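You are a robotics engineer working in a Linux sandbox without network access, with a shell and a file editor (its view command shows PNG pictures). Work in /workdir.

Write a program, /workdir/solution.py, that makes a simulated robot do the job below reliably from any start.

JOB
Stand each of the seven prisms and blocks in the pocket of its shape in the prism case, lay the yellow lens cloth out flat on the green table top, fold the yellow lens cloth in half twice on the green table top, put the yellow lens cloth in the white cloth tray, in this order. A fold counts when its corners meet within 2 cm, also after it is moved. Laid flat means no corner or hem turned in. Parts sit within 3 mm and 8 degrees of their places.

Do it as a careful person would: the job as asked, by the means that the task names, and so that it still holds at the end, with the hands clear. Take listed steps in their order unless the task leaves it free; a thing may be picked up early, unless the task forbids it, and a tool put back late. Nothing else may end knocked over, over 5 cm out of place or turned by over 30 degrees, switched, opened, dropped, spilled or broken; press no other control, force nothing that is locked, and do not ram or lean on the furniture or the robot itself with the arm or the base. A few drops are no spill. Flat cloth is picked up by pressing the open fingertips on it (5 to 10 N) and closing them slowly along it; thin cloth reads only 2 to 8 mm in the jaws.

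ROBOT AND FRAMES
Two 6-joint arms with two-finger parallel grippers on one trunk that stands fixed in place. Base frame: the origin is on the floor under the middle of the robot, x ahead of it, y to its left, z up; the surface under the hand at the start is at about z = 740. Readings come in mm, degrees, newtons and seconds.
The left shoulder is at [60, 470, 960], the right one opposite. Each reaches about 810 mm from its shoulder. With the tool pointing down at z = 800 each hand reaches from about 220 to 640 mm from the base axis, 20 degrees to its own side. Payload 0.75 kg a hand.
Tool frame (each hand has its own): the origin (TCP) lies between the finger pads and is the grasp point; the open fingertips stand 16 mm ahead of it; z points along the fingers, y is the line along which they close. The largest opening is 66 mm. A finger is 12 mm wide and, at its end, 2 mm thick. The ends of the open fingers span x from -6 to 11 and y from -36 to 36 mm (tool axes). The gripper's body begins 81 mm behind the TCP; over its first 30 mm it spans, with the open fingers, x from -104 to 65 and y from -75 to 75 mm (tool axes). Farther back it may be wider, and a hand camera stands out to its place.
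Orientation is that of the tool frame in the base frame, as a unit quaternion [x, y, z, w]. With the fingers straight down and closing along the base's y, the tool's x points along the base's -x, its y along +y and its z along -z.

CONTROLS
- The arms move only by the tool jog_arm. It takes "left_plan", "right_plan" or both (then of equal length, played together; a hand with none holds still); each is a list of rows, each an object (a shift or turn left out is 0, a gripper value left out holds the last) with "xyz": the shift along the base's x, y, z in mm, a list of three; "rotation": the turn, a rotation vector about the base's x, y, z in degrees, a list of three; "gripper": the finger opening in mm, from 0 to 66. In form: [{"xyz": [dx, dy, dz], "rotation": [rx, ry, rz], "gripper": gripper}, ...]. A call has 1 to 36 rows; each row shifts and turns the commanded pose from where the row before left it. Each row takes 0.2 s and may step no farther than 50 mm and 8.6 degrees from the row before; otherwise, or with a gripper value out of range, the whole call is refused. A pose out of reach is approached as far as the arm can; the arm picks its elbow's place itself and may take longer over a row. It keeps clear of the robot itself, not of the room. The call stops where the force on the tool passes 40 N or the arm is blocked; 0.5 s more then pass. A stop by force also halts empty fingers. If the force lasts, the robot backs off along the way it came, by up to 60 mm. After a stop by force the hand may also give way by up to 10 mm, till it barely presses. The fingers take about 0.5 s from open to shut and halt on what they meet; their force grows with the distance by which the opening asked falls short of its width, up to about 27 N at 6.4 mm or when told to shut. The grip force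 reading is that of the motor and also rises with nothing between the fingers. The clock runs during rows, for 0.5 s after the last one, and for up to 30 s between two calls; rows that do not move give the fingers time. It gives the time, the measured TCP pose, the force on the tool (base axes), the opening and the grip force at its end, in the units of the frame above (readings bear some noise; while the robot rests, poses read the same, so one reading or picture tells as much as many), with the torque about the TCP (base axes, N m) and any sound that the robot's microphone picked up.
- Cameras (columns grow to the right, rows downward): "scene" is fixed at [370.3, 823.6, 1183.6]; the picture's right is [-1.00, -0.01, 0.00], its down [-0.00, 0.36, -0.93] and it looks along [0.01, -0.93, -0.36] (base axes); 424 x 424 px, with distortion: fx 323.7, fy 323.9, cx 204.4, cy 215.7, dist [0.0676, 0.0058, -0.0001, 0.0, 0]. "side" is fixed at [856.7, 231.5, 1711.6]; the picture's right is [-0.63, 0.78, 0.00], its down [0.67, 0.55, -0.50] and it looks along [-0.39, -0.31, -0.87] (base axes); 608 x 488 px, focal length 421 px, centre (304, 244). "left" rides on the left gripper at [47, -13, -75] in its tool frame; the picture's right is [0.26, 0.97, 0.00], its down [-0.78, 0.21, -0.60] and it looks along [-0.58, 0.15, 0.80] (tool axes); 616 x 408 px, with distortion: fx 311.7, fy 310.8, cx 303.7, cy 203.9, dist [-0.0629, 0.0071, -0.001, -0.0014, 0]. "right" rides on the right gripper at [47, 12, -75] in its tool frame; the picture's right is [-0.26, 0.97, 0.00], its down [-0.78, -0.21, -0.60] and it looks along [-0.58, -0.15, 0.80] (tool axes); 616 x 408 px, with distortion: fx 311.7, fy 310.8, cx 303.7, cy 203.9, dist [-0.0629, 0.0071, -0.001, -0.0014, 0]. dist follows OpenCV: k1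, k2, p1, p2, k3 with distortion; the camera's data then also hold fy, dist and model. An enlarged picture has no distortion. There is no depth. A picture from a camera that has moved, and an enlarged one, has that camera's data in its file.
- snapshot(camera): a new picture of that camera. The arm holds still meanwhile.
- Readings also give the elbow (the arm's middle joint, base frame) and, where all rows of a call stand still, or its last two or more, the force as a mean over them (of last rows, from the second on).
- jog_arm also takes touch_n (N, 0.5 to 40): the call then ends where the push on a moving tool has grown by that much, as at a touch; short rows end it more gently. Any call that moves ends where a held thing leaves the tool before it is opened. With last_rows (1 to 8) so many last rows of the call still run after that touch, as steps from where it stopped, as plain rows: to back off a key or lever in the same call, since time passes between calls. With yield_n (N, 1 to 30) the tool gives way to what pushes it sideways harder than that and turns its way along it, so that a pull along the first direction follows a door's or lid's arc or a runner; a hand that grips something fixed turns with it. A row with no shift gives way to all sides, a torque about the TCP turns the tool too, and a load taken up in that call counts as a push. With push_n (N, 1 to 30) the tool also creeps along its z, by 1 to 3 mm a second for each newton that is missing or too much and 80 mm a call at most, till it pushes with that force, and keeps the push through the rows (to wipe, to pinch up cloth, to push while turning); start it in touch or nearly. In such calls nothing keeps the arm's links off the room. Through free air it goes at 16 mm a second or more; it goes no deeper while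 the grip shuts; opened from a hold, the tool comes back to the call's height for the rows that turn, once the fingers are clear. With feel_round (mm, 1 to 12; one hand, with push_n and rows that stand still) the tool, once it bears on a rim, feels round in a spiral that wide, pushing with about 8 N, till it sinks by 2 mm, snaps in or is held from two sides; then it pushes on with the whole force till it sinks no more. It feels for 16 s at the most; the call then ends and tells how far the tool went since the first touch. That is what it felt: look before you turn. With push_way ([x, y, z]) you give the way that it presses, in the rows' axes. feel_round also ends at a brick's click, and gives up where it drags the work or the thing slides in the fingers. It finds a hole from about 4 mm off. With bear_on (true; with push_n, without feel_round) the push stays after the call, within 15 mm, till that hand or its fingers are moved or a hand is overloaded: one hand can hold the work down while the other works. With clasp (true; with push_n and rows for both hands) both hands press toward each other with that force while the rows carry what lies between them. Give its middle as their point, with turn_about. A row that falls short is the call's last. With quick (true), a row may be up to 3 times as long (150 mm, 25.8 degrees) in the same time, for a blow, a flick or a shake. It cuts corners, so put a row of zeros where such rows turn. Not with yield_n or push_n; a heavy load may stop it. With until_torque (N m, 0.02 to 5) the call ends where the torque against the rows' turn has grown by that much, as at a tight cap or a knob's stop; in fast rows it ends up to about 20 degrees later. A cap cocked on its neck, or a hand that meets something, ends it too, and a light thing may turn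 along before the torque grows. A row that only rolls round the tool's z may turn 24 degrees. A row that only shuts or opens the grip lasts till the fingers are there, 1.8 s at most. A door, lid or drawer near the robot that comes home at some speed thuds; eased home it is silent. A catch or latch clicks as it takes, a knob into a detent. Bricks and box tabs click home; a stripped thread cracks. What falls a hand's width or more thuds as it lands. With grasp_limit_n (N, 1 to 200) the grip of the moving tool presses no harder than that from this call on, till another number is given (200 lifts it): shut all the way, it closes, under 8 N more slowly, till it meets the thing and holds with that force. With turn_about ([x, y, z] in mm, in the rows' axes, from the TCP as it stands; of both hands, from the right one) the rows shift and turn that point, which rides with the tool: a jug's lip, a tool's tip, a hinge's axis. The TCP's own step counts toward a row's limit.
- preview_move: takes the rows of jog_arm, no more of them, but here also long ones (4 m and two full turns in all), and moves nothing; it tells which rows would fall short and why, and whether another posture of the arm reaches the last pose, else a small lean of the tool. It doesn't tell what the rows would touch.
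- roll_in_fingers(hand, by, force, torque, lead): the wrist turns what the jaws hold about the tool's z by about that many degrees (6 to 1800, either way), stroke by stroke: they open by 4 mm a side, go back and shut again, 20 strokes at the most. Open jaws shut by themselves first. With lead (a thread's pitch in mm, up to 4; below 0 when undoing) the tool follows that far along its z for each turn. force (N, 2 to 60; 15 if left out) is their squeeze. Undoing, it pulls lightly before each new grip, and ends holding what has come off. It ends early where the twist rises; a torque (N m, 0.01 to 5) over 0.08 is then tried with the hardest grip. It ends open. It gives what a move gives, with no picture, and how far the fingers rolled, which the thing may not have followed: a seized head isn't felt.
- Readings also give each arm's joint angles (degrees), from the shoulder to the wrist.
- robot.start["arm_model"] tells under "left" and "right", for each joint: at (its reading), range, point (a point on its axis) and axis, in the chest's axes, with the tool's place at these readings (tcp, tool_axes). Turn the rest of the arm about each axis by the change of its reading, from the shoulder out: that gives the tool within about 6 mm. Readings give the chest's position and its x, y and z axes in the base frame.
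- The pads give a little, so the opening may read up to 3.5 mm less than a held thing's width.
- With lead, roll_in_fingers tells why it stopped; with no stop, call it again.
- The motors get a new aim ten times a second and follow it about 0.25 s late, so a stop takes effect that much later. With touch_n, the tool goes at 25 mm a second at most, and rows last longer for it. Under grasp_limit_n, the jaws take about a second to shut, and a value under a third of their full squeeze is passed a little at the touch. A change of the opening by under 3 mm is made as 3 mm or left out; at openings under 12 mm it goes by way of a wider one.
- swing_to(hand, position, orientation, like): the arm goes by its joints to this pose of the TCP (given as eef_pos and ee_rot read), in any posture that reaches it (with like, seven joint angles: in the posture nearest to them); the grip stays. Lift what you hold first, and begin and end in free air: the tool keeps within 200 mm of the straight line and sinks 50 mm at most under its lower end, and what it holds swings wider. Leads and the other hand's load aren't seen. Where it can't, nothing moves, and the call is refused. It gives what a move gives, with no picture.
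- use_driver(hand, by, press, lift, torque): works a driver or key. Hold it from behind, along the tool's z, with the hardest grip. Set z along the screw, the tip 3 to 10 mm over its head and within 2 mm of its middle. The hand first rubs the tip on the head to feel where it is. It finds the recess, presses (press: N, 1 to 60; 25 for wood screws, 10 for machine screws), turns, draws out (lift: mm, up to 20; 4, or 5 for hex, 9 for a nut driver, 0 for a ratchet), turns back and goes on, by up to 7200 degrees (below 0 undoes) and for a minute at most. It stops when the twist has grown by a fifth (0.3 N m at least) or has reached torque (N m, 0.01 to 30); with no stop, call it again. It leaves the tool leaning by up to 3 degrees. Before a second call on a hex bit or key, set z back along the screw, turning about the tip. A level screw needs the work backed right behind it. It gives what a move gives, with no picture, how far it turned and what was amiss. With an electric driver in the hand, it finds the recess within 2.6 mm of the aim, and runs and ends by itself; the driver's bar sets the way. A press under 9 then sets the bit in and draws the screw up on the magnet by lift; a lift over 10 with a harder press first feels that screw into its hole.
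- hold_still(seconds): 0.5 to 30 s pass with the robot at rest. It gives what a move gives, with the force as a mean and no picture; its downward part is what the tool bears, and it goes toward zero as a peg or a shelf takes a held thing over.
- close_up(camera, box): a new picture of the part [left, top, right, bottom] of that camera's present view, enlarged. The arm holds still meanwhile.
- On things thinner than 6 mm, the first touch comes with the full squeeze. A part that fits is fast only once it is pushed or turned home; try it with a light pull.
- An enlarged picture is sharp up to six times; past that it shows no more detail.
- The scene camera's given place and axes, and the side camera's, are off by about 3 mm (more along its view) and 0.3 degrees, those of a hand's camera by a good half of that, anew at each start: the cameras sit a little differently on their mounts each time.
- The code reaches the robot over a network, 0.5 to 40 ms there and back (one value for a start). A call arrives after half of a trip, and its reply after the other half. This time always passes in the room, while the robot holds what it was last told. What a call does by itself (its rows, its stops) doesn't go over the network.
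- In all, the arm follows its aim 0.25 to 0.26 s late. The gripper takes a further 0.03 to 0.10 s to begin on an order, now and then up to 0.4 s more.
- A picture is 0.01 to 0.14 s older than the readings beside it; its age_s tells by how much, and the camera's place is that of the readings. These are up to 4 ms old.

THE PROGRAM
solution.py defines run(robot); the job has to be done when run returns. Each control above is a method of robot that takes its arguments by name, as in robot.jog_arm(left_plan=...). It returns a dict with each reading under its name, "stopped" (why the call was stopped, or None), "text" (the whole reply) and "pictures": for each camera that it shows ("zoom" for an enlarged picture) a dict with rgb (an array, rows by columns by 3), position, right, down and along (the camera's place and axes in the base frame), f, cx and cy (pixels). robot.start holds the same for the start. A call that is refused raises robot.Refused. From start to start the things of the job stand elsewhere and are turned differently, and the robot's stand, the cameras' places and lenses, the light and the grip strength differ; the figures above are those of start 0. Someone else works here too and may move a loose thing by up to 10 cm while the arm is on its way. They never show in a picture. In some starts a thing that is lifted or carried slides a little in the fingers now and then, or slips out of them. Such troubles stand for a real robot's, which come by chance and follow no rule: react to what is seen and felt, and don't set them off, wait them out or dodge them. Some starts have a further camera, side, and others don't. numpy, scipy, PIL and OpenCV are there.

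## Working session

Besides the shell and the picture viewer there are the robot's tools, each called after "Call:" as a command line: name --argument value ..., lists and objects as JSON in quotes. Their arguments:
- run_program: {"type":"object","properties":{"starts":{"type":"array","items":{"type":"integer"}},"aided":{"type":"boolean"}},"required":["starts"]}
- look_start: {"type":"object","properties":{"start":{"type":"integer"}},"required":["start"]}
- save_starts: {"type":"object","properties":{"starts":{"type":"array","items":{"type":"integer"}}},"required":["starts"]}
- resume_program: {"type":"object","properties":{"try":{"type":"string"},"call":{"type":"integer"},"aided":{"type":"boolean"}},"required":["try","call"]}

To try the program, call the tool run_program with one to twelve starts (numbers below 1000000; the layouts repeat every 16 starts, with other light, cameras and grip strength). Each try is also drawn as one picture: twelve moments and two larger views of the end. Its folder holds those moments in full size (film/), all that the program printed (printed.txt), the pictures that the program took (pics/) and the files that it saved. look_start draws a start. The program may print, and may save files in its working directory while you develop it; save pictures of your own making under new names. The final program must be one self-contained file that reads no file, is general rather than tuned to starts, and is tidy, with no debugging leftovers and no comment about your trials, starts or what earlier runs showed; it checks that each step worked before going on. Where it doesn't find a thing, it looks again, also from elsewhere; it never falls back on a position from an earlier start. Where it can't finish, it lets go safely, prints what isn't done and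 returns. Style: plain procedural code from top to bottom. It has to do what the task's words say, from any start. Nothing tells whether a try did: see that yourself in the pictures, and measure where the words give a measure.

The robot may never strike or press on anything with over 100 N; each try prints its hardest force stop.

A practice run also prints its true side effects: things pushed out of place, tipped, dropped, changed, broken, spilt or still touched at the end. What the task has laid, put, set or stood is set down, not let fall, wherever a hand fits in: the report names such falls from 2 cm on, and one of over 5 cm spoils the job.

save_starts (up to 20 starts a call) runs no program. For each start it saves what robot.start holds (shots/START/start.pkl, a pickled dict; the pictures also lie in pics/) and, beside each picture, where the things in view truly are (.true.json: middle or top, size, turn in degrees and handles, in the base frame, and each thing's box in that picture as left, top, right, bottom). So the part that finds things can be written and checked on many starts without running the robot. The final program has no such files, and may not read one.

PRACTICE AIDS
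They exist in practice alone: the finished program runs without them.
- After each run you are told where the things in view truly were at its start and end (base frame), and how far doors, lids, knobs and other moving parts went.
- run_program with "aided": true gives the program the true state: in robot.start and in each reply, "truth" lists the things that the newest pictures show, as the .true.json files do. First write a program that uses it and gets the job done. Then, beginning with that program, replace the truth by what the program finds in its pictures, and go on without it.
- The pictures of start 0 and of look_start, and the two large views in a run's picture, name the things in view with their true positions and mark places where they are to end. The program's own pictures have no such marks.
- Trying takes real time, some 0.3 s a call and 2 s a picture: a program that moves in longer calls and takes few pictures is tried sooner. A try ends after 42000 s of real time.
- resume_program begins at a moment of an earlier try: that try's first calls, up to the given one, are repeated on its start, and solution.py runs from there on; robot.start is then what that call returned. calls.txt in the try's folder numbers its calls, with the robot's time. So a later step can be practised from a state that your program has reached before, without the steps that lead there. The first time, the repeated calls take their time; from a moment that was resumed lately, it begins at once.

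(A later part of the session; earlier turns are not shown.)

```bash
cd /workdir && cat src/85_spread.py && sed -n 56,80p src/80_fold.py && cat dev/hooks.py dev/trace.py dev/l2.sh
```

```text
# ---------------------------------------------------------------- spreading the cloth

def lies_flat(outline):
    sides, stray = shape_of(outline, four_corners(outline, 0.0))
    return sides.min() > 0.915 * CLOTH_SIDE and area_of(outline) > 0.95 * CLOTH_SIDE ** 2 and stray < 13.0


def spot_on(outline, k, doubt):
    """A point of an outline, described like a corner."""
    ahead, behind = outline[(k + 12) % len(outline)] - outline[k], outline[k - 12] - outline[k]
    angle = (heading(behind) - heading(ahead)) % 360.0
    return {"at": outline[k], "inward": heading(ahead) + angle / 2, "angle": angle, "doubt": doubt}


def likely_corners(outline, last):
    """An outline's corners, with less doubt on those that the last lay makes likely to be the cloth's own."""
    corners, is_open = corners_along(outline), area_of(outline) > 0.72 * CLOTH_SIDE ** 2
    known = [(spot, doubt) for spot, doubt in last["held"] if doubt < 12.0 or is_open]
    if last["out"] is not None:
        known.append((outline[(outline @ last["out"][:2]).argmax()], 0.0))
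    for spot, doubt in known:
        near = [corner for corner in corners if np.linalg.norm(corner["at"] - spot[:2]) < 32.0]
        if not near:
            near = [spot_on(outline, np.linalg.norm(outline - spot[:2], axis=1).argmin(), 40.0)]
            corners += near
        corner = min(near, key=lambda corner: corner["doubt"])
        corner["doubt"] = corner["doubt"] + 20.0 if is_open and doubt else 1.0 + 0.2 * min(corner["doubt"], 40.0)
    for corner in corners:
        corner["doubt"] += 25.0 * sum(np.linalg.norm(corner["at"] - spot) < 40.0 for spot in last["missed"])
    return corners


def pairs_along(outline, corners, spent):
    """Pairs of spots on an outline that may be neighbouring corners of the cloth, with their doubt; the best first."""
    pairs = []
    for first in sorted(corners, key=lambda corner: corner["doubt"])[:4]:
        within = np.linalg.norm(outline - first["at"], axis=1) < 0.85 * CLOTH_SIDE
        for second in corners + [spot_on(outline, k, 50.0) for k in np.flatnonzero(within != np.roll(within, 1))]:
            span = np.linalg.norm(first["at"] - second["at"])
            doubt = first["doubt"] + min(second["doubt"], 50.0) + 0.15 * max(0.0, 275.0 - span) + 1.5 * max(0.0, span - 298.0)
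            if spent and all(min(np.linalg.norm(c["at"] - spot[:2]) for spot in spent) < 55.0 for c in (first, second)):
                doubt += 70.0
            if span > 150.0 and first["doubt"] < min(second["doubt"], 35.0):
                pairs.append((doubt, first, second))
    return sorted(pairs, key=lambda pair: pair[0])


def trailing(outline, left, right):
    """1 if the cloth lies beyond the line between two spots, as the robot sees it; -1 if it lies before it."""
    return 1.0 if (outline.mean(axis=0) - right["at"]) @ bearing(heading(left["at"] - right["at"]) - 90.0)[:2] > 0 else -1.0


def turned_stances(pair, end, across, kinds, squareness=0.0):
    """Stances for both hands on a pair of spots that suit them also when the pair has been turned to lie round `end`."""
    line = pair[0]["at"] - pair[1]["at"]
    options = {}
    for hand, corner, side in zip(HANDS, pair, (0.5, -0.5)):
        outward = heading(end + side * np.linalg.norm(line) * bearing(across) - world[hand]["shoulder"]) - across + heading(line)
        options[hand] = pinch_stances(hand, corner, kinds, lambda yaw: 0.25 * max(0.0, abs(wrap(yaw - outward)) - 45.0)
                                      + squareness * abs(wrap(yaw - heading(line), 180.0)))
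    return next(joint_stances(options), None)


def spreading_hold(outline, last, place):
    """The stances from which the cloth is likeliest to open: of both hands, or else of one; None if there are none."""
    corners, spent = likely_corners(outline, last), [spot for spot, _ in last["held"]]
    if len(spent) == 1 and last["out"] is not None:
        spent.append(outline[(outline @ last["out"][:2]).argmax()])
    best, across = (110.0, None), heading(place[1][:, 1])
    for doubt, *pair in pairs_along(outline, corners, spent)[:6]:
        for left, right in (pair, pair[::-1]):
            swivel = abs(wrap(heading(left["at"] - right["at"]) - across))
            if swivel < 125.0 and doubt < best[0]:
                end = place[0] - trailing(outline, left, right) * CLOTH_SIDE / 2 * place[1][:, 0]
                chosen = turned_stances((left, right), end, across, ["nip"])
                if chosen:
                    cost = doubt + 0.05 * swivel + 0.2 * sum(way["cost"] for way in chosen.values())
                    best = min(best, (cost, chosen), key=lambda option: option[0])
    if best[1] is None:
        for corner, hand in itertools.product(corners, HANDS):
            for way in pinch_stances(hand, corner, ["nip"])[:1]:
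                best = min(best, (corner["doubt"] + 0.3 * way["cost"] - 1e3, {hand: way}), key=lambda option: option[0])
    return best[1]


def spread_cloth():
    """Lay the cloth out flat, by hanging it from spots ever nearer to two of its corners. Gives its outline, or None."""
    place, last = world["place"], {"held": [], "out": None, "missed": []}
    for _ in range(14):
        outline = see_cloth()
        if outline is None or lies_flat(outline):
            return outline
        world["last"] = last
        checkpoint("w%d" % _)
        chosen = spreading_hold(outline, last, place)
        log("CHOSE", chosen and {h: (w["corner"]["at"].round().tolist(), round(w["corner"]["doubt"])) for h, w in chosen.items()})
        if chosen is None:
            return None
        step_aside(hand for hand in HANDS if hand not in chosen)
        if not pinch(chosen):
            last["missed"] += [way["corner"]["at"] for way in chosen.values()]
            continue
        if len(chosen) == 1:
            out = trail_across(*chosen, place)
        else:
            out = place[1][:, 0] * trailing(outline, *(way["corner"] for way in chosen.values()))
            if lay_down(place[0] - (CLOTH_SIDE / 2 - 15.0) * out, out, heading(place[1][:, 1]), 280.0, 340.0) is None:
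                out = None
        held = [(tip(hand), way["corner"]["doubt"]) for hand, way in chosen.items()]
        last = {"held": [] if out is None else held, "out": out, "missed": []}
        put_down(place)
        world["cloth"] = place[0]
    return None
    """From (point, yaw, lean, cost), the ways in which a hand can have its fingertips there; the best first."""
    ways, points = [], things()
    for point, yaw, lean, cost in options:
        pose = tip_pose(point, yaw, lean)
        q, awkward = effort(hand, pose)
        if q is not None:
            room = clearance(pose, gape, points[np.abs(points - pose[0]).max(axis=1) < 170.0])
            cost += awkward + 0.25 * abs(lean - 15.0) + 3.0 * max(0.0, 14.0 - room)
            if room > 4.0:
                ways.append({"cost": cost, "point": point, "yaw": yaw, "lean": lean, "gape": gape, "pose": pose, "q": q})
    return sorted(ways, key=lambda way: way["cost"])


def joint_stances(options):
    """Choices from each hand's stances that keep the hands apart; the best first."""
    choices = itertools.product(*(ways[:36] for ways in options.values()))
    for choice in sorted(choices, key=lambda ways: sum(way["cost"] for way in ways)):
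        if len(choice) == 1 or apart(dict(zip(options, choice))) > 30.0:
            yield dict(zip(options, choice))


def closing_way(corner, yaw):
    """The heading from the outer finger to the inner one."""
    return corner["inward"] + wrap(yaw + 90.0 - corner["inward"], 180.0)



# ================= DEV HOOKS (not in the final program)
import pickle as _pk, time as _tm, traceback as _tb
VERBOSE=False; _out=[]; VIEWS=[]; MOVES=[]; TRUTH={}
def log(*a):
    if not _out: _out.append(open('out.txt','w'))
    np.set_printoptions(precision=2,suppress=True,linewidth=200)
    _out[0].write('[%d %.0fs] '%(_Rob.n,world.get('readings',{}).get('clock',0))+' '.join(('%.2f'%x if isinstance(x,float) else str(x)) for x in a)+'\n'); _out[0].flush()
class _Rob:
    n=0
    def __init__(s,r): s.r=r; s.start=r.start; s.Refused=r.Refused; s.note(r.start)
    def note(s,o):
        for t in o.get('truth') or []: TRUTH[t['name']]=t
    def __getattr__(s,name):
        def f(**k):
            o=getattr(s.r,name)(**k); _Rob.n+=1; s.note(o)
            if o.get('stopped'): log('STOPPED',name,o['stopped'][:150])
            if k.get('push_n') and VERBOSE: log('TEXT',o['text'][:900].replace('\n',' | '))
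            for key in o:
                if 'short' in key: log('SHORT',key,str(o[key])[:150])
            return o
        return f
_look=look
def look(camera,around=None):
    v=_look(camera,around); v['n']=_Rob.n
    VIEWS.append(dict(v,rgb=cv2.imencode('.png',v['rgb'].astype(np.uint8))[1],tag=world.get('tag'),truth=dict(TRUTH)))
    return v
_follow=follow
def follow(paths,grips=None,**o):
    before={h:(world[h]['q'].copy(),world[h]['slack'].copy()) for h in paths}
    r=_follow(paths,grips,**o)
    for h in paths: MOVES.append((h,before[h],np.array(paths[h]),world[h]['q'].copy(),r,o))
    return r
def dump():
    _pk.dump(dict(views=VIEWS,moves=MOVES,world={k:v for k,v in world.items() if k not in('robot','readings')},truth=TRUTH,ckpt=CKPT),open('log.pkl','wb'))
def dev_run(robot,fn):
    try: fn(_Rob(robot))
    except Exception: log(_tb.format_exc()); print("EXC",_tb.format_exc()[-200:])
    finally: log('cpu',_tm.process_time()); dump()
CKPT={}
def checkpoint(name):
    w={k:v for k,v in world.items() if k not in('robot','surveyed','lenses')}
    w['readings']={k:v for k,v in w['readings'].items() if k not in('pictures','truth')}
    w['lenses']={c:dict(v,rgb=v['rgb'].shape) for c,v in world['lenses'].items()}
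    CKPT[name]=(_Rob.n,_pk.dumps(w)); log('CHECKPOINT',name,_Rob.n)
def restore(robot,blob):
    import base64,zlib
    n,b=_pk.loads(zlib.decompress(base64.b64decode(blob))); world.update(_pk.loads(b)); _Rob.n=n; world['robot']=robot
    for v in world['lenses'].values(): v['rgb']=np.zeros(v['rgb'],np.float32)
def _short(x):
    if isinstance(x,tuple) and len(x)==2 and isinstance(x[0],np.ndarray) and x[0].shape==(3,) and getattr(x[1],'shape',0)==(3,3):
        return '<%s tilt%.0f yaw%.0f>'%(np.round(x[0],1).tolist(),np.degrees(np.arccos(np.clip(x[1][2,2],-1,1))),heading(x[1][:,0]))
    if isinstance(x,(tuple,list)): return '('+', '.join(_short(y) for y in x[:6])+')'
    if isinstance(x,dict): return 'view' if 'rgb' in x else '{'+', '.join(k[:6]+':'+_short(v) for k,v in x.items())+'}'
    if isinstance(x,np.ndarray): return str(np.round(x,1).tolist()) if x.size<13 else 'arr'+str(x.shape)
    if isinstance(x,(float,np.floating)): return '%.2f'%x
    return str(x)[:40]
_depth=[0]
def trace(*names,args=3):
    for n in names:
        def mk(n,f):
            def g(*a,**k):
                _depth[0]+=1
                try: r=f(*a,**k)
                finally: _depth[0]-=1
                log('  '*_depth[0]+n,_short(a[:args]),'->',_short(r),'open %.1f %.1f'%(opening('left'),opening('right')))
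                return r
            return g
        globals()[n]=mk(n,globals()[n])
cd /workdir; date; dev/lg.sh $1 | grep -vE "devs${2:+|$2}" | sed -E "s/'.': \(\[[-0-9, ]*\], 6[0-9.]*, \[\]\),? ?//; s/, 740\]/]/g" | cut -c1-200
```

```bash
cd /workdir && cat src/60_handle.py
```

```text
# ---------------------------------------------------------------- handling the prisms, with the left hand

CARRY_Z = TABLE_Z + 47.0
# The face of the robot's own platform, with the margin that the arms keep from it.
PLATFORM = np.array([[183.0, y, z] for y in range(-800, 800, 12) for z in range(836, 745, -15)])
# Ways to pinch a prism: the heading along which the fingers close, a point of that line, and how unsteady it is.
PINCHES = {
    "triangular prism": [(angle, (0, 0), 0.0) for angle in (30, 90, 150)],
    "half round block": [(90, (0, 0), 0.0), (0, (0, -12.0), 60.0)],
    "right angle prism": [(45, (0, 0), 0.0), (0, (0, -16.0), 30.0), (90, (-16.0, 0), 30.0), (135, (0, 0), 90.0)],
    "oblong block": [(0, (0, 0), 0.0), (90, (0, 0), 3.0)],
    "round rod lens": [(angle, (0, 0), 0.0) for angle in range(0, 180, 15)],
    "splitter cube": [(0, (0, 0), 0.0), (90, (0, 0), 0.0)],
    "trapezoid prism": [(90, (0, 0), 0.0), (33, (-7.0, 0), 40.0), (147, (7.0, 0), 40.0), (0, (0, -10.0), 120.0)],
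}


def end_swap(name):
    """The half turn that swaps a prism's ends and leaves its shape as it is: every shape has a mirror line."""
    return np.zeros(3), to_matrix(180.0 * bearing(45.0 if name == "right angle prism" else 90.0))


def righted(name, pose):
    return pose if pose[1][2, 2] >= 0 else compose(pose, end_swap(name))


def is_lying(pose):
    return abs(pose[1][2, 2]) < 0.7


def seat(name, yaw=0.0):
    """Pose of a prism that stands in its pocket."""
    return compose(world["case"], (lifted(POCKETS[name], PRISM_LENGTH / 2 - POCKET_DEPTH), turn(2, yaw)))


def shifted(pose, by):
    return pose[0] + by, pose[1]


def obstacles(but):
    """Points on all that stands about, except for the prism `but`."""
    poses = dict(world["loose"], **{name: seat(name) for name in world["seated"]})
    points = [apply(pose, wire_frame(name, 4.0)[0]) for name, pose in poses.items() if name != but]
    lid = grid_on(-CASE_HALF, CASE_HALF + 0.1, 7.0, 0.0).reshape(-1, 3)
    return np.concatenate(points + [apply(world["case"], lid), PLATFORM])


def across(name, angle, point):
    """Middle and width of a prism along a closing direction."""
    extent = (OUTLINES[name] - point) @ bearing(angle)[:2]
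    return lifted(point, 0.0) + bearing(angle) * (extent.max() + extent.min()) / 2, np.ptp(extent)


def upright_holds(name):
    """Holds on a prism's upper half: (the tool's pose in the prism's frame, width, cost)."""
    for (angle, point, unsteady), side, lean in itertools.product(
            PINCHES[name], (-90, 90), (0, 12, -12, 24, -24, 34, -34, 44)):
        middle, width = across(name, angle, point)
        R = pointing(angle + side, lean)
        under = 5.0 * R[2, 2] - 6.5 * abs(R[2, 0])
        yield (middle - UP * under - 11.0 * R[:, 2], R), width, unsteady + 0.5 * abs(lean)


def any_holds(name, pose):
    """Holds on a prism that lies or leans. The slanting ones let a quarter turn about the closing line stand it up."""
    down = -pose[1][2]
    floor = max(apply(pose, corners_of(name))[:, 2].min(), FOAM_Z if over_case(pose[0]) else TABLE_Z)
    lines = [(bearing(angle), *across(name, angle, point), unsteady) for angle, point, unsteady in PINCHES[name]]
    lines = [line for line in lines if abs(line[0] @ down) < 0.3] + [(UP, centroid(name), PRISM_LENGTH, 0.0)]
    for (axis, middle, width, unsteady), side, lean in itertools.product(
            lines, (1, -1), (0, 20, -20, 35, -36, -39, -42, 48, 51, 54)):
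        ahead = unit(down - (down @ axis) * axis)
        R = np.c_[np.cross(side * axis, ahead), side * axis, ahead] @ turn(1, -lean)
        hold = (middle - 10.0 * R[:, 2], R)
        lack = max(0.0, floor + 2.5 - lowest_point(compose(pose, hold), width))
        if lack < 5.0 and abs(axis @ down) < 0.55:
            yield shifted(hold, -lack * down), width, unsteady + 3.0 * lack + 0.1 * abs(lean)


def strain(pose, gape, points, retreat):
    """How awkward a pose of the tool is, or None if it or the way back from it is out of reach or cramped."""
    q, back = posture_for("left", pose), posture_for("left", shifted(pose, retreat))
    if q is None or back is None or np.abs(q - back).max() > 50.0 or lowest_point(pose, gape) < TABLE_Z - 1.5:
        return None
    points = points[np.abs(points - pose[0]).max(axis=1) < 170.0]
    room = min(clearance(way, gape, points[points[:, 2] > FOAM_Z + 1.0]) for way in (pose, shifted(pose, retreat / 2)))
    if room < 3.0 or clearance(pose, gape, points) < 1.5 or apply(pose, BODY_CORNERS)[:, 2].min() < TABLE_Z + 15.0:
        return None
    bent = max(0.0, 50.0 - q[2]) + max(0.0, 35.0 - q[4]) + 0.1 * abs(q[3]) + 0.03 * abs(q[5])
    return 3.0 * max(0.0, 10.0 - room) + bent


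def best_transfer(name, pose, holds, goals):
    """The best way to take a prism from `pose` to one of the poses `goals`: (cost, hold, width, goal), or None."""
    points, best = obstacles(name), None
    for hold, width, cost in sorted(holds, key=lambda option: option[2]):
        if best and cost > best[0]:
            break
        grasp = compose(pose, hold)
        cost += 60.0 * sum(np.all(np.less(gap(grasp, missed), (12.0, 25.0))) for missed in world["missed"])
        taking = strain(grasp, min(width + 14.0, 66.0), points, -45.0 * grasp[1][:, 2])
        for goal in goals if taking is not None else []:
            leaving = strain(compose(goal, hold), width + 8.0, points, 40.0 * UP)
            if leaving is not None and (best is None or cost + taking + leaving < best[0]):
                best = (cost + taking + leaving, hold, width, goal)
    return best


def seats(name):
    return [seat(name, yaw) for yaw in range(0, 360, PERIODS.get(name, 360))]


def close_look(spot, tilt, side):
    """An enlarged picture of the surroundings of a spot; None if the hand cannot get there."""
    outward = heading(spot - world["left"]["shoulder"])
    q = viewpoint("left", spot, 200.0, sight_line(outward + side, tilt), (300, 130))
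    return look("left", box_corners(spot, [36, 36, 20])) if q is not None and swing("left", q, grip=66.0) else None


def shows(view, spot):
    pixel = project(view, spot)
    return inside(view, pixel, 15.0) and not finger_mask(view)[int(pixel[1]), int(pixel[0])]


def over_case(point, margin=0.0):
    return bool(np.all(np.abs(apply(inverse(world["case"]), point)[:2]) < CASE_HALF[:2] + margin))


def examine(spots, views):
    """Tell which of the missing prisms rest at these spots, looking closer where the views leave doubt."""
    for spot in spots:
        names = [name for name in OUTLINES if name not in world["seated"] and name not in world["loose"]]
        known = list(world["loose"].values()) + [seat(name) for name in world["seated"]]
        if not names or any(np.linalg.norm((pose[0] - spot)[:2]) < 17.0 for pose in known):
            continue
        floors = [FOAM_Z - POCKET_DEPTH, FOAM_Z - 3.0] if over_case(spot) else [TABLE_Z]
        share, seeing = 0.0, [view for view in views if shows(view, spot)]
        for closer in (False, True):
            if closer and share < 0.65:
                seeing = [view for view in (close_look(spot, *way) for way in ((5, 0), (32, 60), (32, -60))) if view]
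            if share < 0.65 and len(seeing) > 1:
                share, name, pose = max((identify(seeing, spot, names, z) for z in floors), key=lambda fit: fit[0])
        if share > 0.6:
            world["loose"][name] = righted(name, pose)


def look_at_case(side=0.0, tilt=15.0):
    """Find the case anew and look at it with the left hand. Gives the picture, or None."""
    for searched in (False, True):
        if searched and not locate_case():
            break
        away = world["case"][0] - world["left"]["shoulder"]
        q = viewpoint("left", world["case"][0], 280.0, sight_line(heading(away) + side, tilt), (300, 150))
        if q is not None and swing("left", q, grip=66.0):
            view = look("left")
            fit = sight_case(view)
            if fit:
                world["case"] = level(fit[0])
                return view
    return None


def survey():
    """Look over the left arm's part of the table until all loose prisms are found."""
    world["loose"], views = {}, [view for view in [look_at_case()] if view]
    rounds = [[(340, 130, -90), (350, 330, -90), (350, 480, 90), (420, 250, 90), (400, 330, 0)],
              [(330, 30, -45), (480, 80, -90), (520, 300, 0), (500, 520, 90), (340, 620, 90), (330, 300, 45)],
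              [(400, -80, -60), (620, 150, -45), (650, 400, 0), (600, 620, 45), (420, 700, 60)]]
    for places in rounds:
        for x, y, roll in places:
            q = viewpoint("left", np.array([x, y, TABLE_Z]), 310.0, sight_line(roll, 12.0), (300, 170), roll)
            if q is not None and swing("left", q, grip=66.0):
                views.append(look("left"))
        world["surveyed"] = views
        spots = [spot for spot in glass_spots(views, TABLE_Z + 16.0) if spot[0] > 225.0 and not over_case(spot, -5.0)]
        examine(spots + [spot for spot in glass_spots(views, FOAM_Z + 13.0) if over_case(spot, 10.0)], views)
        if len(world["loose"]) + len(world["seated"]) == len(OUTLINES):
            break


def free_spots(name, near):
    """A few places on the bare table with room for a prism and the hand round it, the handiest first."""
    grid, views = grid_on((260, -60), (620, 700), 5.0, TABLE_Z), world["surveyed"]
    share, count = share_seen(views, [table_and_glass(view)[0] for view in views], grid)
    bare = np.pad((share > 0.6) & (count > 0.5), 1)
    room = np.minimum(ndimage.distance_transform_edt(bare)[1:-1, 1:-1] * 5.0 + 25.0,
                      cKDTree(obstacles(name)[:, :2]).query(grid[..., :2])[0])
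    reach = np.linalg.norm((grid - world["left"]["shoulder"])[..., :2], axis=2)
    way = np.linalg.norm(grid - near, axis=2)
    merit, spots = np.minimum(room, 100.0) - 0.15 * np.abs(reach - 430.0) - 0.05 * way - 1e3 * (room < 55.0), []
    while len(spots) < 5 and merit.max() > -500.0:
        spots.append(grid[np.unravel_index(merit.argmax(), merit.shape)])
        merit[np.linalg.norm(grid - spots[-1], axis=2) < 60.0] = -1e3
    return spots


def on_table(name, spot, ways):
    """Poses of a prism that touches the table at a spot, oriented in these ways and turned all round."""
    return [(spot - UP * (corners_of(name) @ way[2]).min(), turn(2, yaw) @ way)
            for way in ways for yaw in range(0, 360, 30)]


def rests_at(name, spot, upright):
    """Poses in which a prism rests on the table at a spot: on either end, or else on its broad sides."""
    if upright:
        ways = [np.eye(3), end_swap(name)[1]]
    else:
        ends = np.array([OUTLINES[name], np.roll(OUTLINES[name], -1, axis=0)]) - centroid(name)[:2]
        footing = np.abs((ends * unit(ends[1] - ends[0])).sum(axis=2)).min(axis=0)
        downs = side_normals(name)[footing > 0.5 * footing.max()]
        ways = [np.array([UP, np.cross(UP, down), -down]) for down in downs[::max(1, len(downs) // 8)]]
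    return on_table(name, spot, ways)


def tipping_transfer(name, pose, holds, spot):
    """A transfer that takes a prism by its ends and leans it so far that it settles on one of them; or None."""
    transfers = []
    for hold, width, cost in holds:
        footing = ((corners_of(name) - centroid(name)) @ hold[1][:, 2]).max()
        if abs(hold[1][2, 1]) > 0.9 and footing > 17.0:
            goals = on_table(name, spot, [pointing(0.0) @ turn(0, side * 50.0) @ hold[1].T for side in (1, -1)])
            transfers.append(best_transfer(name, pose, [(hold, width, cost - 3.0 * footing)], goals))
    return min(filter(None, transfers), key=lambda option: option[0], default=None)


def way_round(name, pose, spots, may_lie=True):
    """A transfer to the bare table from which a prism can go into its pocket, or at least be stood up; or None."""
    holds = any_holds(name, pose) if pose[1][2, 2] < 0.9 else upright_holds(name)
    holds, fallback = [hold for hold in holds if best_transfer(name, pose, [hold], [pose])], None
    for upright in (True, False):
        for spot in spots:
            transfers = [best_transfer(name, pose, holds, [goal]) for goal in rests_at(name, spot, upright)]
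            for transfer in sorted(filter(None, transfers), key=lambda option: option[0])[:8]:
                goal = righted(name, transfer[3])
                if not may_lie or (best_transfer(name, goal, upright_holds(name), seats(name)) if upright
                                   else way_round(name, goal, spots[:2], False)):
                    return transfer
                fallback = fallback or (transfer if upright else None)
        for spot in spots:
            fallback = fallback or tipping_transfer(name, pose, holds, spot)
        if fallback or not may_lie:
            return fallback
    return None


def holding():
    return opening("left") > 8.0 and world["readings"]["left_gripper_force"] > 4.0


def pick(name, hold, width):
    """Take a loose prism and lift it. Gives its pose in the tool's frame, or None if that failed."""
    pose, gape = world["loose"][name], min(width + 14.0, 66.0)
    grasp = compose(pose, hold)
    q = posture_for("left", shifted(grasp, -45.0 * grasp[1][:, 2]))
    if q is None or not swing("left", q, floor=CARRY_Z + 15.0, grip=66.0):
        return None
    patch = patch_of(look("left", box_corners(pose[0], [30, 30, 18])), pose[0], 0.25)
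    above = FOAM_Z if over_case(pose[0]) else -np.inf
    pose, share = track_prism([patch], name, pose, 4.0, (0.1, 0.1, 2.0, 0.4, 0.4, 0.03), above)
    grasp = compose(pose, hold)
    if share < 0.6 or not move({"left": [shifted(grasp, -20.0 * grasp[1][:, 2])]}, 15.0, {"left": gape}):
        return None
    move({"left": [shifted(grasp, -4.0 * grasp[1][:, 2])]}, 6.0)
    settle({"left": grasp}, 0.9, 5)
    world["missed"].append(grasp)
    if gap(tool("left"), grasp)[0] > 5.0:
        move({"left": [shifted(tool("left"), -45.0 * grasp[1][:, 2])]}, 15.0)
        return None
    held = compose(inverse(tool("left")), pose)
    held[0][1] -= compose(inverse(tool("left")), grasp)[0][1]
    set_grips({"left": width - 2.0}, 3)
    set_grips({"left": 0.0})
    del world["loose"][name]
    raise_load(name, held)
    if not holding():
        return None
    world["missed"].pop()
    return held


def raise_load(name, held):
    lack = CARRY_Z - lowest_point(tool("left"), opening("left"), apply(held, corners_of(name)))
    move({"left": [shifted(tool("left"), lack * UP)]}, 15.0)


def carry(name, held, goal):
    """Take the held prism to a place at carrying height over `goal`. Tells whether it got there."""
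    over = compose(shifted(goal, (CARRY_Z - apply(goal, corners_of(name))[:, 2].min()) * UP), inverse(held))
    q = posture_for("left", over, margin=0.5)
    return q is not None and swing("left", q, CARRY_Z, 30.0, load=apply(held, corners_of(name))) and holding()


def see_held(view, name, held, above=-np.inf):
    """The pose of the held prism in the tool's frame as a picture shows it, or None."""
    pose = compose(tool("left"), held)
    patch = patch_of(view, pose[0], 0.16, 42.0)
    for reach, slack in ((3.0, 1.0), (8.0, 0.3)):
        fit, share = track_prism([patch], name, pose, reach, slack * np.array([0.3, 0.3, 0.6, 0.1, 0.1, 0.03]), above)
        if share > 0.55 and holding():
            return compose(inverse(tool("left")), fit)
    return None


def see_pocket(view, name, held):
    """Fit the case round a pocket, in a picture taken with its prism in the hand. Tells whether that worked."""
    hidden = hidden_mask(view, [(name, compose(tool("left"), held))])
    for reach, spread, length in ((3.0, (1.5, 1.5, 0.3, 0.1, 0.1, 0.7), 60.0), (12.0, (6, 6, 1, 0.3, 0.3, 3), 120.0)):
        fit = track_case(view, level(world["case"]), reach, hidden, spread, POCKETS[name])
        if fit and fit[2] > length:
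            world["case"] = fit[0]
            return True
    return False


def let_go(by=10.0):
    set_grips({"left": opening("left") + by}, 2)
    move({"left": [shifted(tool("left"), 45.0 * UP)]}, 12.0)


def set_down(name, held, goal):
    """Set the held prism on the table at `goal` and see how it rests. Tells whether it got there."""
    if not carry(name, held, goal):
        return False
    held = see_held(look("left"), name, held) or held
    for pose in (compose(goal, inverse(held)), tool("left")):
        height = apply(compose(pose, held), corners_of(name))[:, 2].min() - TABLE_Z
        if move({"left": [shifted(pose, (5.0 - height) * UP)]}, 10.0):
            break
    move({"left": [shifted(tool("left"), -7.0 * UP)]}, 2.0)
    if 0.5 < abs(goal[1][2, 2]) < 0.9:
        set_grips({"left": 58.0}, 6)
        move({"left": [shifted(tool("left"), -35.0 * unit(lifted(tool("left")[1][:, 2], 0.0)))]}, 5.0)
    let_go(16.0)
    examine([lifted(apply(goal, centroid(name)), TABLE_Z + 15.0)], [])
    return True


def put_aside(name, held):
    """Get the held prism out of the hand: onto the bare table or, failing that, straight down."""
    points = obstacles(name)
    for upright, spot in itertools.product((True, False), free_spots(name, tool("left")[0])):
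        costs = [(strain(compose(goal, inverse(held)), opening("left") + 10.0, points, 40.0 * UP), goal)
                 for goal in rests_at(name, spot, upright)]
        costs = [(cost + 0.2 * gap(goal, compose(tool("left"), held))[1], goal) for cost, goal in costs if cost is not None]
        if not holding() or costs and set_down(name, held, min(costs, key=lambda option: option[0])[1]):
            return
    floor = FOAM_Z if over_case(tool("left")[0], 15.0) else TABLE_Z
    move({"left": [shifted(tool("left"), (floor - apply(compose(tool("left"), held), corners_of(name))[:, 2].min()) * UP)]}, 5.0)
    let_go(16.0)


def misplacement(name, pose, goal):
    """How far the corners of a prism's foot are, at worst, from being right over those of `goal`."""
    foot = corners_of(name)[:len(OUTLINES[name])]
    if name == "round rod lens":
        foot = foot.mean(axis=0, keepdims=True)
    return np.linalg.norm((apply(pose, foot) - apply(goal, foot))[:, :2], axis=1).max()


def insert(name, held, yaw):
    """Stand the held prism in its pocket. Gives None when it is in, else its last known pose in the tool's frame."""
    def lower_to(height, speed):
        return move({"left": [compose(shifted(seat(name, yaw), (POCKET_DEPTH + height) * UP), inverse(held))]}, speed)

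    def height_now():
        return compose(tool("left"), held)[0][2] - seat(name)[0][2] - POCKET_DEPTH

    def measure():
        nonlocal held
        view = look("left")
        seen = see_held(view, name, held, FOAM_Z + 0.5)
        held = seen or held
        return seen is not None and see_pocket(view, name, held)

    if not (carry(name, held, seat(name, yaw)) and measure()):
        if not (holding() and locate_case() and carry(name, held, seat(name, yaw)) and measure()):
            return held
    for _ in range(6):
        if not (lower_to(5.0, 10.0) and measure() or lower_to(25.0, 10.0) and measure() and lower_to(5.0, 10.0)):
            break
        for tries in range(14):
            lower_to(2.0, 5.0)
            if misplacement(name, compose(tool("left"), held), seat(name, yaw)) < 0.4 + 0.04 * tries:
                break
        lower_to(-5.0, 2.0)
        if height_now() < -2.2:
            lower_to(-POCKET_DEPTH, 3.0)
            lower_to(-POCKET_DEPTH - 4.0, 2.0)
            held = see_held(look("left"), name, held, FOAM_Z + 0.5) or held
            if height_now() < 2.5 - POCKET_DEPTH and holding():
                let_go()
                return None
    raise_load(name, held)
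    return held


def check_seats():
    """Look at the case from three sides and keep as seated only the prisms that stand right in their pockets."""
    views = [view for view in (look_at_case(*way) for way in ((-60, 30), (60, 30), (0, 10))) if view]
    for name, yaw in list(world["seated"].items()):
        goal = seat(name, yaw)
        patches = [patch_of(view, goal[0]) for view in views if shows(view, goal[0])]
        pose, share = track_prism(patches, name, goal, 4.0, above=FOAM_Z + 1.0)
        if share < 0.5 or gap(pose, goal)[0] > 3.5 or pose[1][2, 2] < np.cos(np.radians(6.0)):
            del world["seated"][name]


def next_transfer():
    """The prism to move next, its transfer, and whether that ends in the pocket. Far pockets come first."""
    names = sorted(world["loose"], key=lambda name: (
        not over_case(world["loose"][name][0]), -np.linalg.norm(seat(name)[0] - world["left"]["shoulder"])))
    for name in names:
        pose = world["loose"][name]
        transfer = None if is_lying(pose) else best_transfer(name, pose, upright_holds(name), seats(name))
        if transfer:
            return name, transfer, True
    for name in names:
        transfer = way_round(name, world["loose"][name], free_spots(name, world["loose"][name][0]))
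        if transfer:
            return name, transfer, False
    return None, None, False


def stand_prisms():
    """Bring all prisms into their pockets. Tells whether they are seen to stand there."""
    for _ in range(30):
        if len(world["seated"]) == len(OUTLINES):
            check_seats()
            if len(world["seated"]) == len(OUTLINES):
                return True
        if not world["loose"]:
            survey()
        name, transfer, final = next_transfer()
        held = transfer and pick(name, *transfer[1:3])
        if held and final:
            yaw = heading((world["case"][1].T @ transfer[3][1])[:, 0])
            held = insert(name, held, yaw)
            world["case"] = level(world["case"])
            if held is None:
                world["seated"][name] = yaw
                continue
        elif held and set_down(name, held, transfer[3]) and name in world["loose"]:
            continue
        if held and holding():
            put_aside(name, held)
        world["loose"] = {}
    return False
```

```bash
cd /workdir && grep -il "scoop\|spatula\|wedge\|shovel" dev/*.py | head; ls dev | tr '\n' ' '; ls runs | tail -20 | tr '\n' ' '; cat dev/lg.sh; cat dev/fl.py; cat dev/rv.py; cat dev/blobs.py; nproc; free -g | head -2
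```

```text
_b42.py _b50.py _b58.py _b59.py _b61.py _b64.py _b65.py _b69.py _b73.py _blob.py _p.py _t.py blob.py blobs.py cal.pkl casefit.py cc.py cf.py cj.py cl.py cv.py e1.py e10.py e11.py e12.py e13.py e2.py e20.py e21.py e22.py e23.py e26.py e27.py e28.py e29.py e3.py e30.py e31.py e32.py e33.py e34.py e35.py e4.py e40.py e41.py e42.py e43.py e44.py e45.py e46.py e47.py e48.py e49.py e5.py e50.py e51.py e52.py e53.py e54.py e55.py e56.py e57.py e58.py e59.py e6.py e60.py e61.py e62.py e63.py e7.py e8.py e9.py fine.py fine2.py fine3.py fl.py fric.py fric2.py fric3.py fric4.py hooks.py kin.py l2.sh last.py lg.sh lib0.py lib1.py lr.py map.py mid.py mk.sh off.py pick.py pin.py pl.py rect.py rv.py sheet.py st.py sum.sh t1.py t10.py t11.py t12.py t13.py t14.py t15.py t16.py t2.py t3.py t4.py t5.py t6.py t7.py t8.py t9.py top.py top2.py tr_prism.py trace.py 055_start37 056_start37 057_start37 058_start37 059_start37 060_start37 061_start37 062_start37 063_start37 064_start37 065_start37 066_start37 067_start37 068_start37 069_start37 070_start37 071_start37 072_start37 073_start37 074_start37 #!/bin/bash
cd /workdir; for r in "$@"; do echo "== $r"; grep -vE "inspect|CHECK|stretch|SEE|pinch \(\)|cpu" runs/$r/out.txt | cut -c1-230 | sed -E 's/\.0+\b//g; s/np.float64//g; s/; the commanded pose.*//; s/\], \[/|/g'; done
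# fl.py run cols width [crop y0 y1 fractions]: film frames
exec(open('/workdir/dev/off.py').read())
import os; os.path.exists("/workdir/v/a.png") and os.remove("/workdir/v/a.png")
L=load(sys.argv[1]); ims=[]; a,b=(float(sys.argv[4]),float(sys.argv[5])) if len(sys.argv)>5 else (0,1)
for v in L['views']:
    if str(v['tag']).startswith('film:') and (len(sys.argv)<7 or int(sys.argv[6])<=v['n']<=int(sys.argv[7])):
        d=dec(v); im=d['rgb']; im=np.ascontiguousarray((im*170/np.percentile(im,85)).clip(0,255).astype(np.uint8))
        for k,p in enumerate(v['truth']['yellow lens cloth']['own_corners']):
            u=project(d,np.array(p,float))
            if np.abs(u).max()<3000: cv2.circle(im,(int(u[0]),int(u[1])),2,(255,0,0),-1)
        im=np.ascontiguousarray(im[int(a*len(im)):int(b*len(im))]); cv2.putText(im,'%d %s'%(v['n'],v['tag'][5:]),(3,20),0,.7,(255,0,255),2); ims.append(im)
show(ims,int(sys.argv[2]),int(sys.argv[3]))
# rv.py cols width run... : top views of the results, rectified round the cloth
exec(open('/workdir/dev/off.py').read())
import os; os.path.exists("/workdir/v/a.png") and os.remove("/workdir/v/a.png")
ims=[]; tags=sys.argv[3].split(',')
for r in sys.argv[4:]:
    L=load(r); V=L['views']; done=set()
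    for i,v in enumerate(V):
        if v.get('result') and (tags==['all'] or v['result'] in tags):
            T=np.array(v['truth']['yellow lens cloth']['own_corners']); c=np.array(v['truth']['yellow lens cloth']['centre'])
            d=dec(v); h=175 if '1' in v['result'] or v['result']=='flat' else 115
            G=np.stack(np.meshgrid(np.linspace(h,-h,400),np.linspace(h,-h,400),indexing='ij'),-1)+c[:2]
            px=project(d,np.dstack([G,np.full(G.shape[:2],742.)])).astype(np.float32)
            im=cv2.remap(d['rgb'],px[...,0],px[...,1],cv2.INTER_CUBIC); im=np.ascontiguousarray((im*200/np.percentile(im[...,0],85)).clip(0,255).astype(np.uint8))
            for k,p in enumerate(T): cv2.circle(im,(int((c[1]+h-p[1])*200/h),int((c[0]+h-p[0])*200/h)),2,[(255,0,0),(0,0,255),(0,0,0),(255,0,255)][k],-1)
            cv2.putText(im,r[:3]+'_'+r[9:]+' '+v['result'],(3,16),0,.55,(255,0,255),2); ims.append(im)
show(ims,int(sys.argv[1]),int(sys.argv[2]))
# blobs.py ckpt run... : several checkpoints, told apart by clock and pose
import sys,pickle,zlib,base64
B={}
for r in sys.argv[2:]:
    c=pickle.load(open(f'/workdir/runs/{r}/log.pkl','rb'))['ckpt'][sys.argv[1]]; w=pickle.loads(c[1])['readings']
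    B[tuple(map(float,list(w['left_eef_pos'])+list(w['right_eef_pos'])))]=base64.b64encode(zlib.compress(pickle.dumps(c))).decode(); print(r,'call',c[0])
open('/workdir/dev/_blob.py','w').write('BLOBS=%r\n'%B+'''
def resume(robot):
    s=robot.start
    if 'left_eef_pos' not in s: s=robot.hold_still(seconds=0.5)
    key=np.r_[s['left_eef_pos'],s['right_eef_pos']]
    restore(robot,BLOBS[min(BLOBS,key=lambda k:np.abs(np.array(k)-key).sum())])
''')
2
               total        used        free      shared  buff/cache   available
Mem:               3           0           3           0           0           3
```

```bash
cd /workdir && cat src/30_see.py src/45_calibrate.py; dev/l2.sh 074 | tail -32
```

```text
# ---------------------------------------------------------------- pictures

def as_view(picture):
    """A picture free of distortion, with its camera's pose and lens."""
    rgb, focal = np.asarray(picture["rgb"]), float(picture["f"])
    centre = np.array([picture["cx"], picture["cy"]]) - 0.5
    if picture.get("dist") is not None:
        lens = np.array([[focal, 0, centre[0]], [0, picture.get("fy", focal), centre[1]], [0, 0, 1.0]])
        plain = np.array([[focal, 0, centre[0]], [0, focal, centre[1]], [0, 0, 1.0]])
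        maps = cv2.initUndistortRectifyMap(lens, np.asarray(picture["dist"], float), None, plain,
                                           rgb.shape[1::-1], cv2.CV_32FC1)
        rgb = cv2.remap(rgb, *maps, cv2.INTER_CUBIC, borderMode=cv2.BORDER_REPLICATE)
    u, _, vt = np.linalg.svd(np.array([picture["right"], picture["down"], picture["along"]], float).T)
    return {"rgb": rgb.astype(np.float32), "focal": focal, "centre": centre,
            "pose": (np.array(picture["position"], float), u @ vt)}


def project(view, points):
    local = (np.asarray(points, float) - view["pose"][0]) @ view["pose"][1]
    return local[..., :2] / np.maximum(local[..., 2:], 1e-3) * view["focal"] + view["centre"]


def on_plane(view, pixels, z):
    """Where the rays through these pixels meet the height z."""
    flat = (np.asarray(pixels, float) - view["centre"]) / view["focal"]
    rays = np.concatenate([flat, np.ones_like(flat[..., :1])], axis=-1) @ view["pose"][1].T
    return view["pose"][0] + rays * (z - view["pose"][0][2]) / np.minimum(rays[..., 2:], -1e-3)


def inside(view, pixels, border=0.0):
    height, width = view["rgb"].shape[:2]
    return np.all((pixels >= border) & (pixels <= np.array([width, height]) - 1 - border), axis=-1)


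def sample(image, pixels):
    """Values of an image at a two-dimensional array of pixels; zero outside."""
    pixels = np.clip(pixels, -1e4, 1e4).astype(np.float32)
    return cv2.remap(image.astype(np.float32, copy=False), pixels[..., 0], pixels[..., 1], cv2.INTER_LINEAR)


def bare_view(camera):
    """What a camera would see now, without taking the picture."""
    view = dict(world["lenses"][camera])
    if camera in HANDS:
        view["pose"] = compose(tool(camera), camera_mount(camera))
    return view


def look(camera, around=None):
    """Take a picture, enlarged on the points `around` if any are given."""
    whole, box = bare_view(camera), None
    if around is not None:
        size, pixels = np.array(whole["rgb"].shape[1::-1]), project(whole, around)
        low, high = np.clip(pixels.min(axis=0), 0, size), np.clip(pixels.max(axis=0), 0, size)
        half = size * max(((high - low) / size).max(), 1 / 6) / 2
        middle = np.clip((low + high) / 2, half, size - half)
        if half[0] < 0.42 * size[0]:
            box = [int(round(v)) for v in np.r_[middle - half, middle + half]]
    if box is None:
        view = as_view(world["robot"].snapshot(camera=camera)["pictures"][camera])
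    else:
        view = as_view(world["robot"].close_up(camera=camera, box=box)["pictures"]["zoom"])
    view["camera"] = camera
    if camera in HANDS:
        view.update(pose=whole["pose"], q=world[camera]["q"].copy(), opening=opening(camera))
    return view


def grid_on(low, high, step, z):
    """Points on a level plane: rows run along y, columns along x."""
    x, y = np.meshgrid(np.arange(low[0], high[0], step), np.arange(low[1], high[1], step))
    return np.stack([x, y, np.full_like(x, z)], axis=-1)


def edge_normals(view, points, tangents):
    """Pixels of points on edges, and the edges' normals in the picture."""
    pixels = project(view, points)
    along = unit(project(view, points + 0.1 * tangents) - pixels)
    return pixels, np.c_[-along[:, 1], along[:, 0]]


def edge_slopes(view, points, normals, pivot):
    """How far points move along their normals, in pixels, for a shift (mm) and turn (degrees) about `pivot`."""
    position, R = view["pose"]
    local = (points - position) @ R
    depth = local[:, 2:]
    per_mm = np.c_[normals, -(normals * local[:, :2]).sum(axis=1, keepdims=True) / depth] @ R.T * view["focal"] / depth
    return np.c_[per_mm, np.radians(np.cross(points - pivot, per_mm))]


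def strongest_step(strength, offsets):
    """For each row of edge strengths: the offset of its peak, to a fraction of a pixel, and the peak's height."""
    peak, height = strength.argmax(axis=1), strength.max(axis=1)
    close = np.abs(offsets - offsets[peak][:, None]) < 1.6
    weight = np.clip(strength - 0.6 * height[:, None], 0, None) * close + 1e-9
    return (weight * offsets).sum(axis=1) / weight.sum(axis=1), height * (peak > 0) * (peak < len(offsets) - 1)


def robust_step(slopes, misses, scale, prior, step=0.0):
    """Least squares that shrugs off misses well beyond `scale`. Gives the step and its information."""
    step = step + np.zeros(slopes.shape[1])
    for width in (3.0, 2.0, 1.4, 1.0, 1.0):
        weight = 1.0 / (1.0 + ((misses - slopes @ step) / (width * scale)) ** 2) ** 2
        information = slopes.T @ (slopes * weight[:, None]) + prior
        step = np.linalg.solve(information, slopes.T @ (weight * misses))
    return step, information


def nudged(pose, step):
    return pose[0] + step[:3], to_matrix(step[3:]) @ pose[1]


def viewpoint(hand, target, distance, direction, pixel=(300, 150), roll=None):
    """Joints that put `target` at that pixel of the hand's camera, seen as nearly as possible from
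    `distance` along `direction`. `roll` asks for a heading of the tool. None if there are none."""
    lens, mount, best = world["lenses"][hand], camera_mount(hand), (np.inf, None)
    ray = mount[1] @ unit(np.r_[(np.array(pixel) - lens["centre"]) / lens["focal"], 1.0])
    away = unit(lifted(target - world[hand]["shoulder"], 0.0))
    for give in (0.0, 0.15, 0.3, 0.5, 0.8, 1.2):
        sight = unit(unit(direction) + give * away)
        base = Rotation.align_vectors([sight], [ray])[0].as_matrix()
        for spin in range(0, 360, 20):
            R = to_matrix(sight * spin) @ base
            pose = (target - sight * distance * (1 + 0.3 * give) - R @ mount[0], R)
            q = posture_for(hand, pose, margin=3.0)
            if q is None or lowest_point(pose) < TABLE_Z + 75.0 or pose[0][0] < 240.0:
                continue
            cost = 200.0 * give + 0.25 * np.abs(q - world[hand]["q"]).max() + 0.1 * abs(q[3])
            cost += 0.0 if roll is None else abs(wrap(heading(R[:, 1]) - 90.0 - roll))
            best = min(best, (cost, q), key=lambda option: option[0])
    return best[1]


def sight_line(outward, tilt):
    """A direction that looks down, tilted toward a heading."""
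    return bearing(outward) * np.sin(np.radians(tilt)) - UP * np.cos(np.radians(tilt))


def level(pose):
    return lifted(pose[0], FOAM_Z), turn(2, heading(pose[1][:, 0]))


def hidden_mask(view, prisms=()):
    """What the fingers, the seated prisms and some other (name, pose) prisms cover in a picture."""
    hidden = finger_mask(view).astype(np.uint8)
    for name, pose in [(name, seat(name)) for name in world["seated"]] + list(prisms):
        pixels = project(view, apply(pose, corners_of(name) * 1.04)).clip(-2e4, 2e4)
        cv2.fillConvexPoly(hidden, cv2.convexHull(pixels.astype(np.int32)), 1)
    return hidden


def sight_case(view, anew=False):
    """Fit the case in a picture, near where it was last seen or else anywhere. None if that fails."""
    fit = None if anew else track_case(view, world["case"], 10.0, hidden_mask(view))
    if fit is None or fit[2] < 300.0:
        rough = find_case(view)
        fit = rough and track_case(view, rough, 12.0, finger_mask(view))
    return fit if fit and fit[2] > 200.0 else None


def locate_case():
    """Find the case with the fixed cameras or, failing that, with the left hand's. Tells whether it was found."""
    for camera in [c for c in ("side", "scene") if c in world["lenses"]]:
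        rough = find_case(look(camera))
        if rough:
            view = look(camera, apply(rough, box_corners([0, 0, 0], CASE_HALF + 15.0)))
            fit = track_case(view, rough, 12.0, finger_mask(view))
            world["case"] = level(fit[0] if fit else rough)
            return True
    for y in (300.0, 50.0, 550.0):
        q = viewpoint("left", np.array([560.0, y, TABLE_Z]), 420.0, sight_line(0.0, 20.0))
        fit = q is not None and swing("left", q, grip=66.0) and sight_case(look("left"), anew=True)
        if fit:
            world["case"] = level(fit[0])
            return True
    return False


# Views of the case for calibration: distance, tilt, and heading and roll away from the arm's own heading.
CALIBRATION_VIEWS = [(300, 20, 0, 0), (260, 30, -70, -60), (330, 10, 0, -80), (260, 50, -20, -10),
                     (260, 30, 70, 60), (330, 10, 0, 80), (220, 20, 0, 0), (300, 45, 40, -40), (300, 45, -40, 50)]


def calibrate_arm(hand, hands):
    """Look at the case from many sides and fit the calibration of `hands`. Tells whether enough views agree."""
    for distance, tilt, side, roll in CALIBRATION_VIEWS:
        own = [s for s in world["sightings"] if s["hand"] == hand]
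        away = world["case"][0] - world[hand]["shoulder"]
        distance += 0.8 * max(0.0, np.linalg.norm(away[:2]) - 600.0)
        q = viewpoint(hand, world["case"][0], distance, sight_line(heading(away) + side, tilt), (300, 170),
                      heading(away) + roll)
        if q is None or not swing(hand, q, grip=66.0):
            continue
        view = look(hand, apply(world["case"], box_corners([0, 0, 0], CASE_HALF + 5.0)) if len(own) > 1 else None)
        fit = sight_case(view, anew=len(own) < 2)
        if fit:
            add_sighting(view, fit, len(own) > 1)
            calibrate(hands)
    return sum(s["hand"] == hand and s["misfit"] < 8.0 for s in world["sightings"]) >= 4


def add_sighting(view, fit, trusted=True):
    """Note a sighting, as that of a new stay if the case is clearly not where it was."""
    shift, twist = gap(level(fit[0]), world["case"])
    if trusted and (shift > 12.0 or twist > 3.0):
        world["stay"] += 1
    note_sighting(view, fit)
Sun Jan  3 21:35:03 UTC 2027
== 074grep: runs/074/out.txt: No such file or directory
```

```bash
cd /workdir && dev/l2.sh 074_start37 | tail -32; python3 dev/rv.py 4 1400 all 073_start37 074_start37; grep -n "def show" -A12 dev/off.py | head -30
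```

```text
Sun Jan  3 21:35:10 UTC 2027
== 074_start37
[201 342s] RES creased2 max 18 ['1/0: +1 -4 -14', '2/0: -1 -12 -13', '2/1: -2 -8 +1', '3/0: -6 -1 -11', '3/1: -7 +3 +3', '3/2: -5 +11 +2']
[201 342s] MEASURES [152. 143. 148. 147.] 5
[207 356s] drag () -> None open 64 39.9
[210 359s] RES creased2 max 18 ['1/0: +0 -4 -15', '2/0: -1 -12 -14', '2/1: -1 -8 +1', '3/0: -6 -1 -11', '3/1: -6 +3 +4', '3/2: -5 +11 +3']
[210 359s] MEASURES [150. 144. 147. 149.] 6
[220 376s]    level 3.60 2.46 [3.26] [0.01 0.81]
[221 380s] PINCH r 4 19 off 0 lean 15 ang 180 r 512 k3 d70 z4 open 2.70 touch [44.  5.] pin [36.  9.]
[221 380s]   grab () -> [44.1, 5.1, 0] open 64 2.7
[224 383s]   probe lifted [[441, -124, 845|435, -71, 741|416, -129, 840|424, -124, 838]] {'r': ([385, -155, 819], 2.5)}
[226 386s]    under 0.18176563 [342.97 183.91 891.41]
[230 395s]   probe down [[442, -318, 769|444, -310, 745|404, -313, 761|425, -313, 765]] {'r': ([377, -340, 752], 2.5)}
[232 399s] stow () -> True open 64 35.9
[234 402s] RES stowed max 24 ['1/0: -5 +4 -11', '2/0: -18 +15 -3', '2/1: -13 +11 +8', '3/0: -12 +5 -3', '3/1: -7 +1 +8', '3/2: +6 -10 +0']
[234 402s] MEASURES [136. 147. 150. 143.] 10
[234 402s] FAILED None
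[241 417s] push_tray () -> True open 64 59.8
[244 420s] tray [ 382. -200.  743.] -9 [12. -6.  0.]
[244 420s] pushed [12. -6.  0.]
[244 420s] RES end max 24 ['1/0: -4 +3 -11', '2/0: -18 +15 -3', '2/1: -14 +12 +8', '3/0: -12 +5 -3', '3/1: -8 +2 +8', '3/2: +6 -10 +0']
11:def show(ims,cols,w=None,fn='/workdir/v/a.png'):
12-    ims=[np.clip(i,0,255).astype(np.uint8) for i in ims]; ims=[np.dstack([i]*3) if i.ndim==2 else i for i in ims]
13-    w=w or 1800//cols; h=int(w*ims[0].shape[0]/ims[0].shape[1]); o=[]
14-    for im in ims:
15-        s=min(w/im.shape[1],h/im.shape[0]); im=cv2.resize(im,None,fx=s,fy=s,interpolation=cv2.INTER_AREA)[:h,:w]; b=np.zeros((h,w,3),np.uint8); b[:im.shape[0],:im.shape[1]]=im; o.append(b)
16-    while len(o)%cols: o.append(np.zeros((h,w,3),np.uint8))
17-    cv2.imwrite(fn,np.vstack([np.hstack(o[i:i+cols]) for i in range(0,len(o),cols)])[:,:,::-1])
18-def draw_prism(im,view,name,pose,col=(255,0,0)):
19-    fr=wire_frame(name,1.5); w=edges_in_sight(fr,apply(inverse(pose),view['pose'][0]))
20-    for p in project(view,apply(pose,fr[0][w>0])): cv2.circle(im,(int(p[0]*8),int(p[1]*8)),6,col,-1,cv2.LINE_AA,3)
21-    return im
22-def u8(v): return np.ascontiguousarray(np.clip(v['rgb'],0,255).astype(np.uint8))
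```

View /workdir/v/a.png

```text
read_image /workdir/v/a.png failed: ret.returncode=1, ret.stderr=b'convert: the picture is 5600x4200 pixels; each side may be at most 4096\n'
```

```bash
cd /workdir && python3 dev/rv.py 5 330 all 073_start37 074_start37
```

```text
(no output)
```

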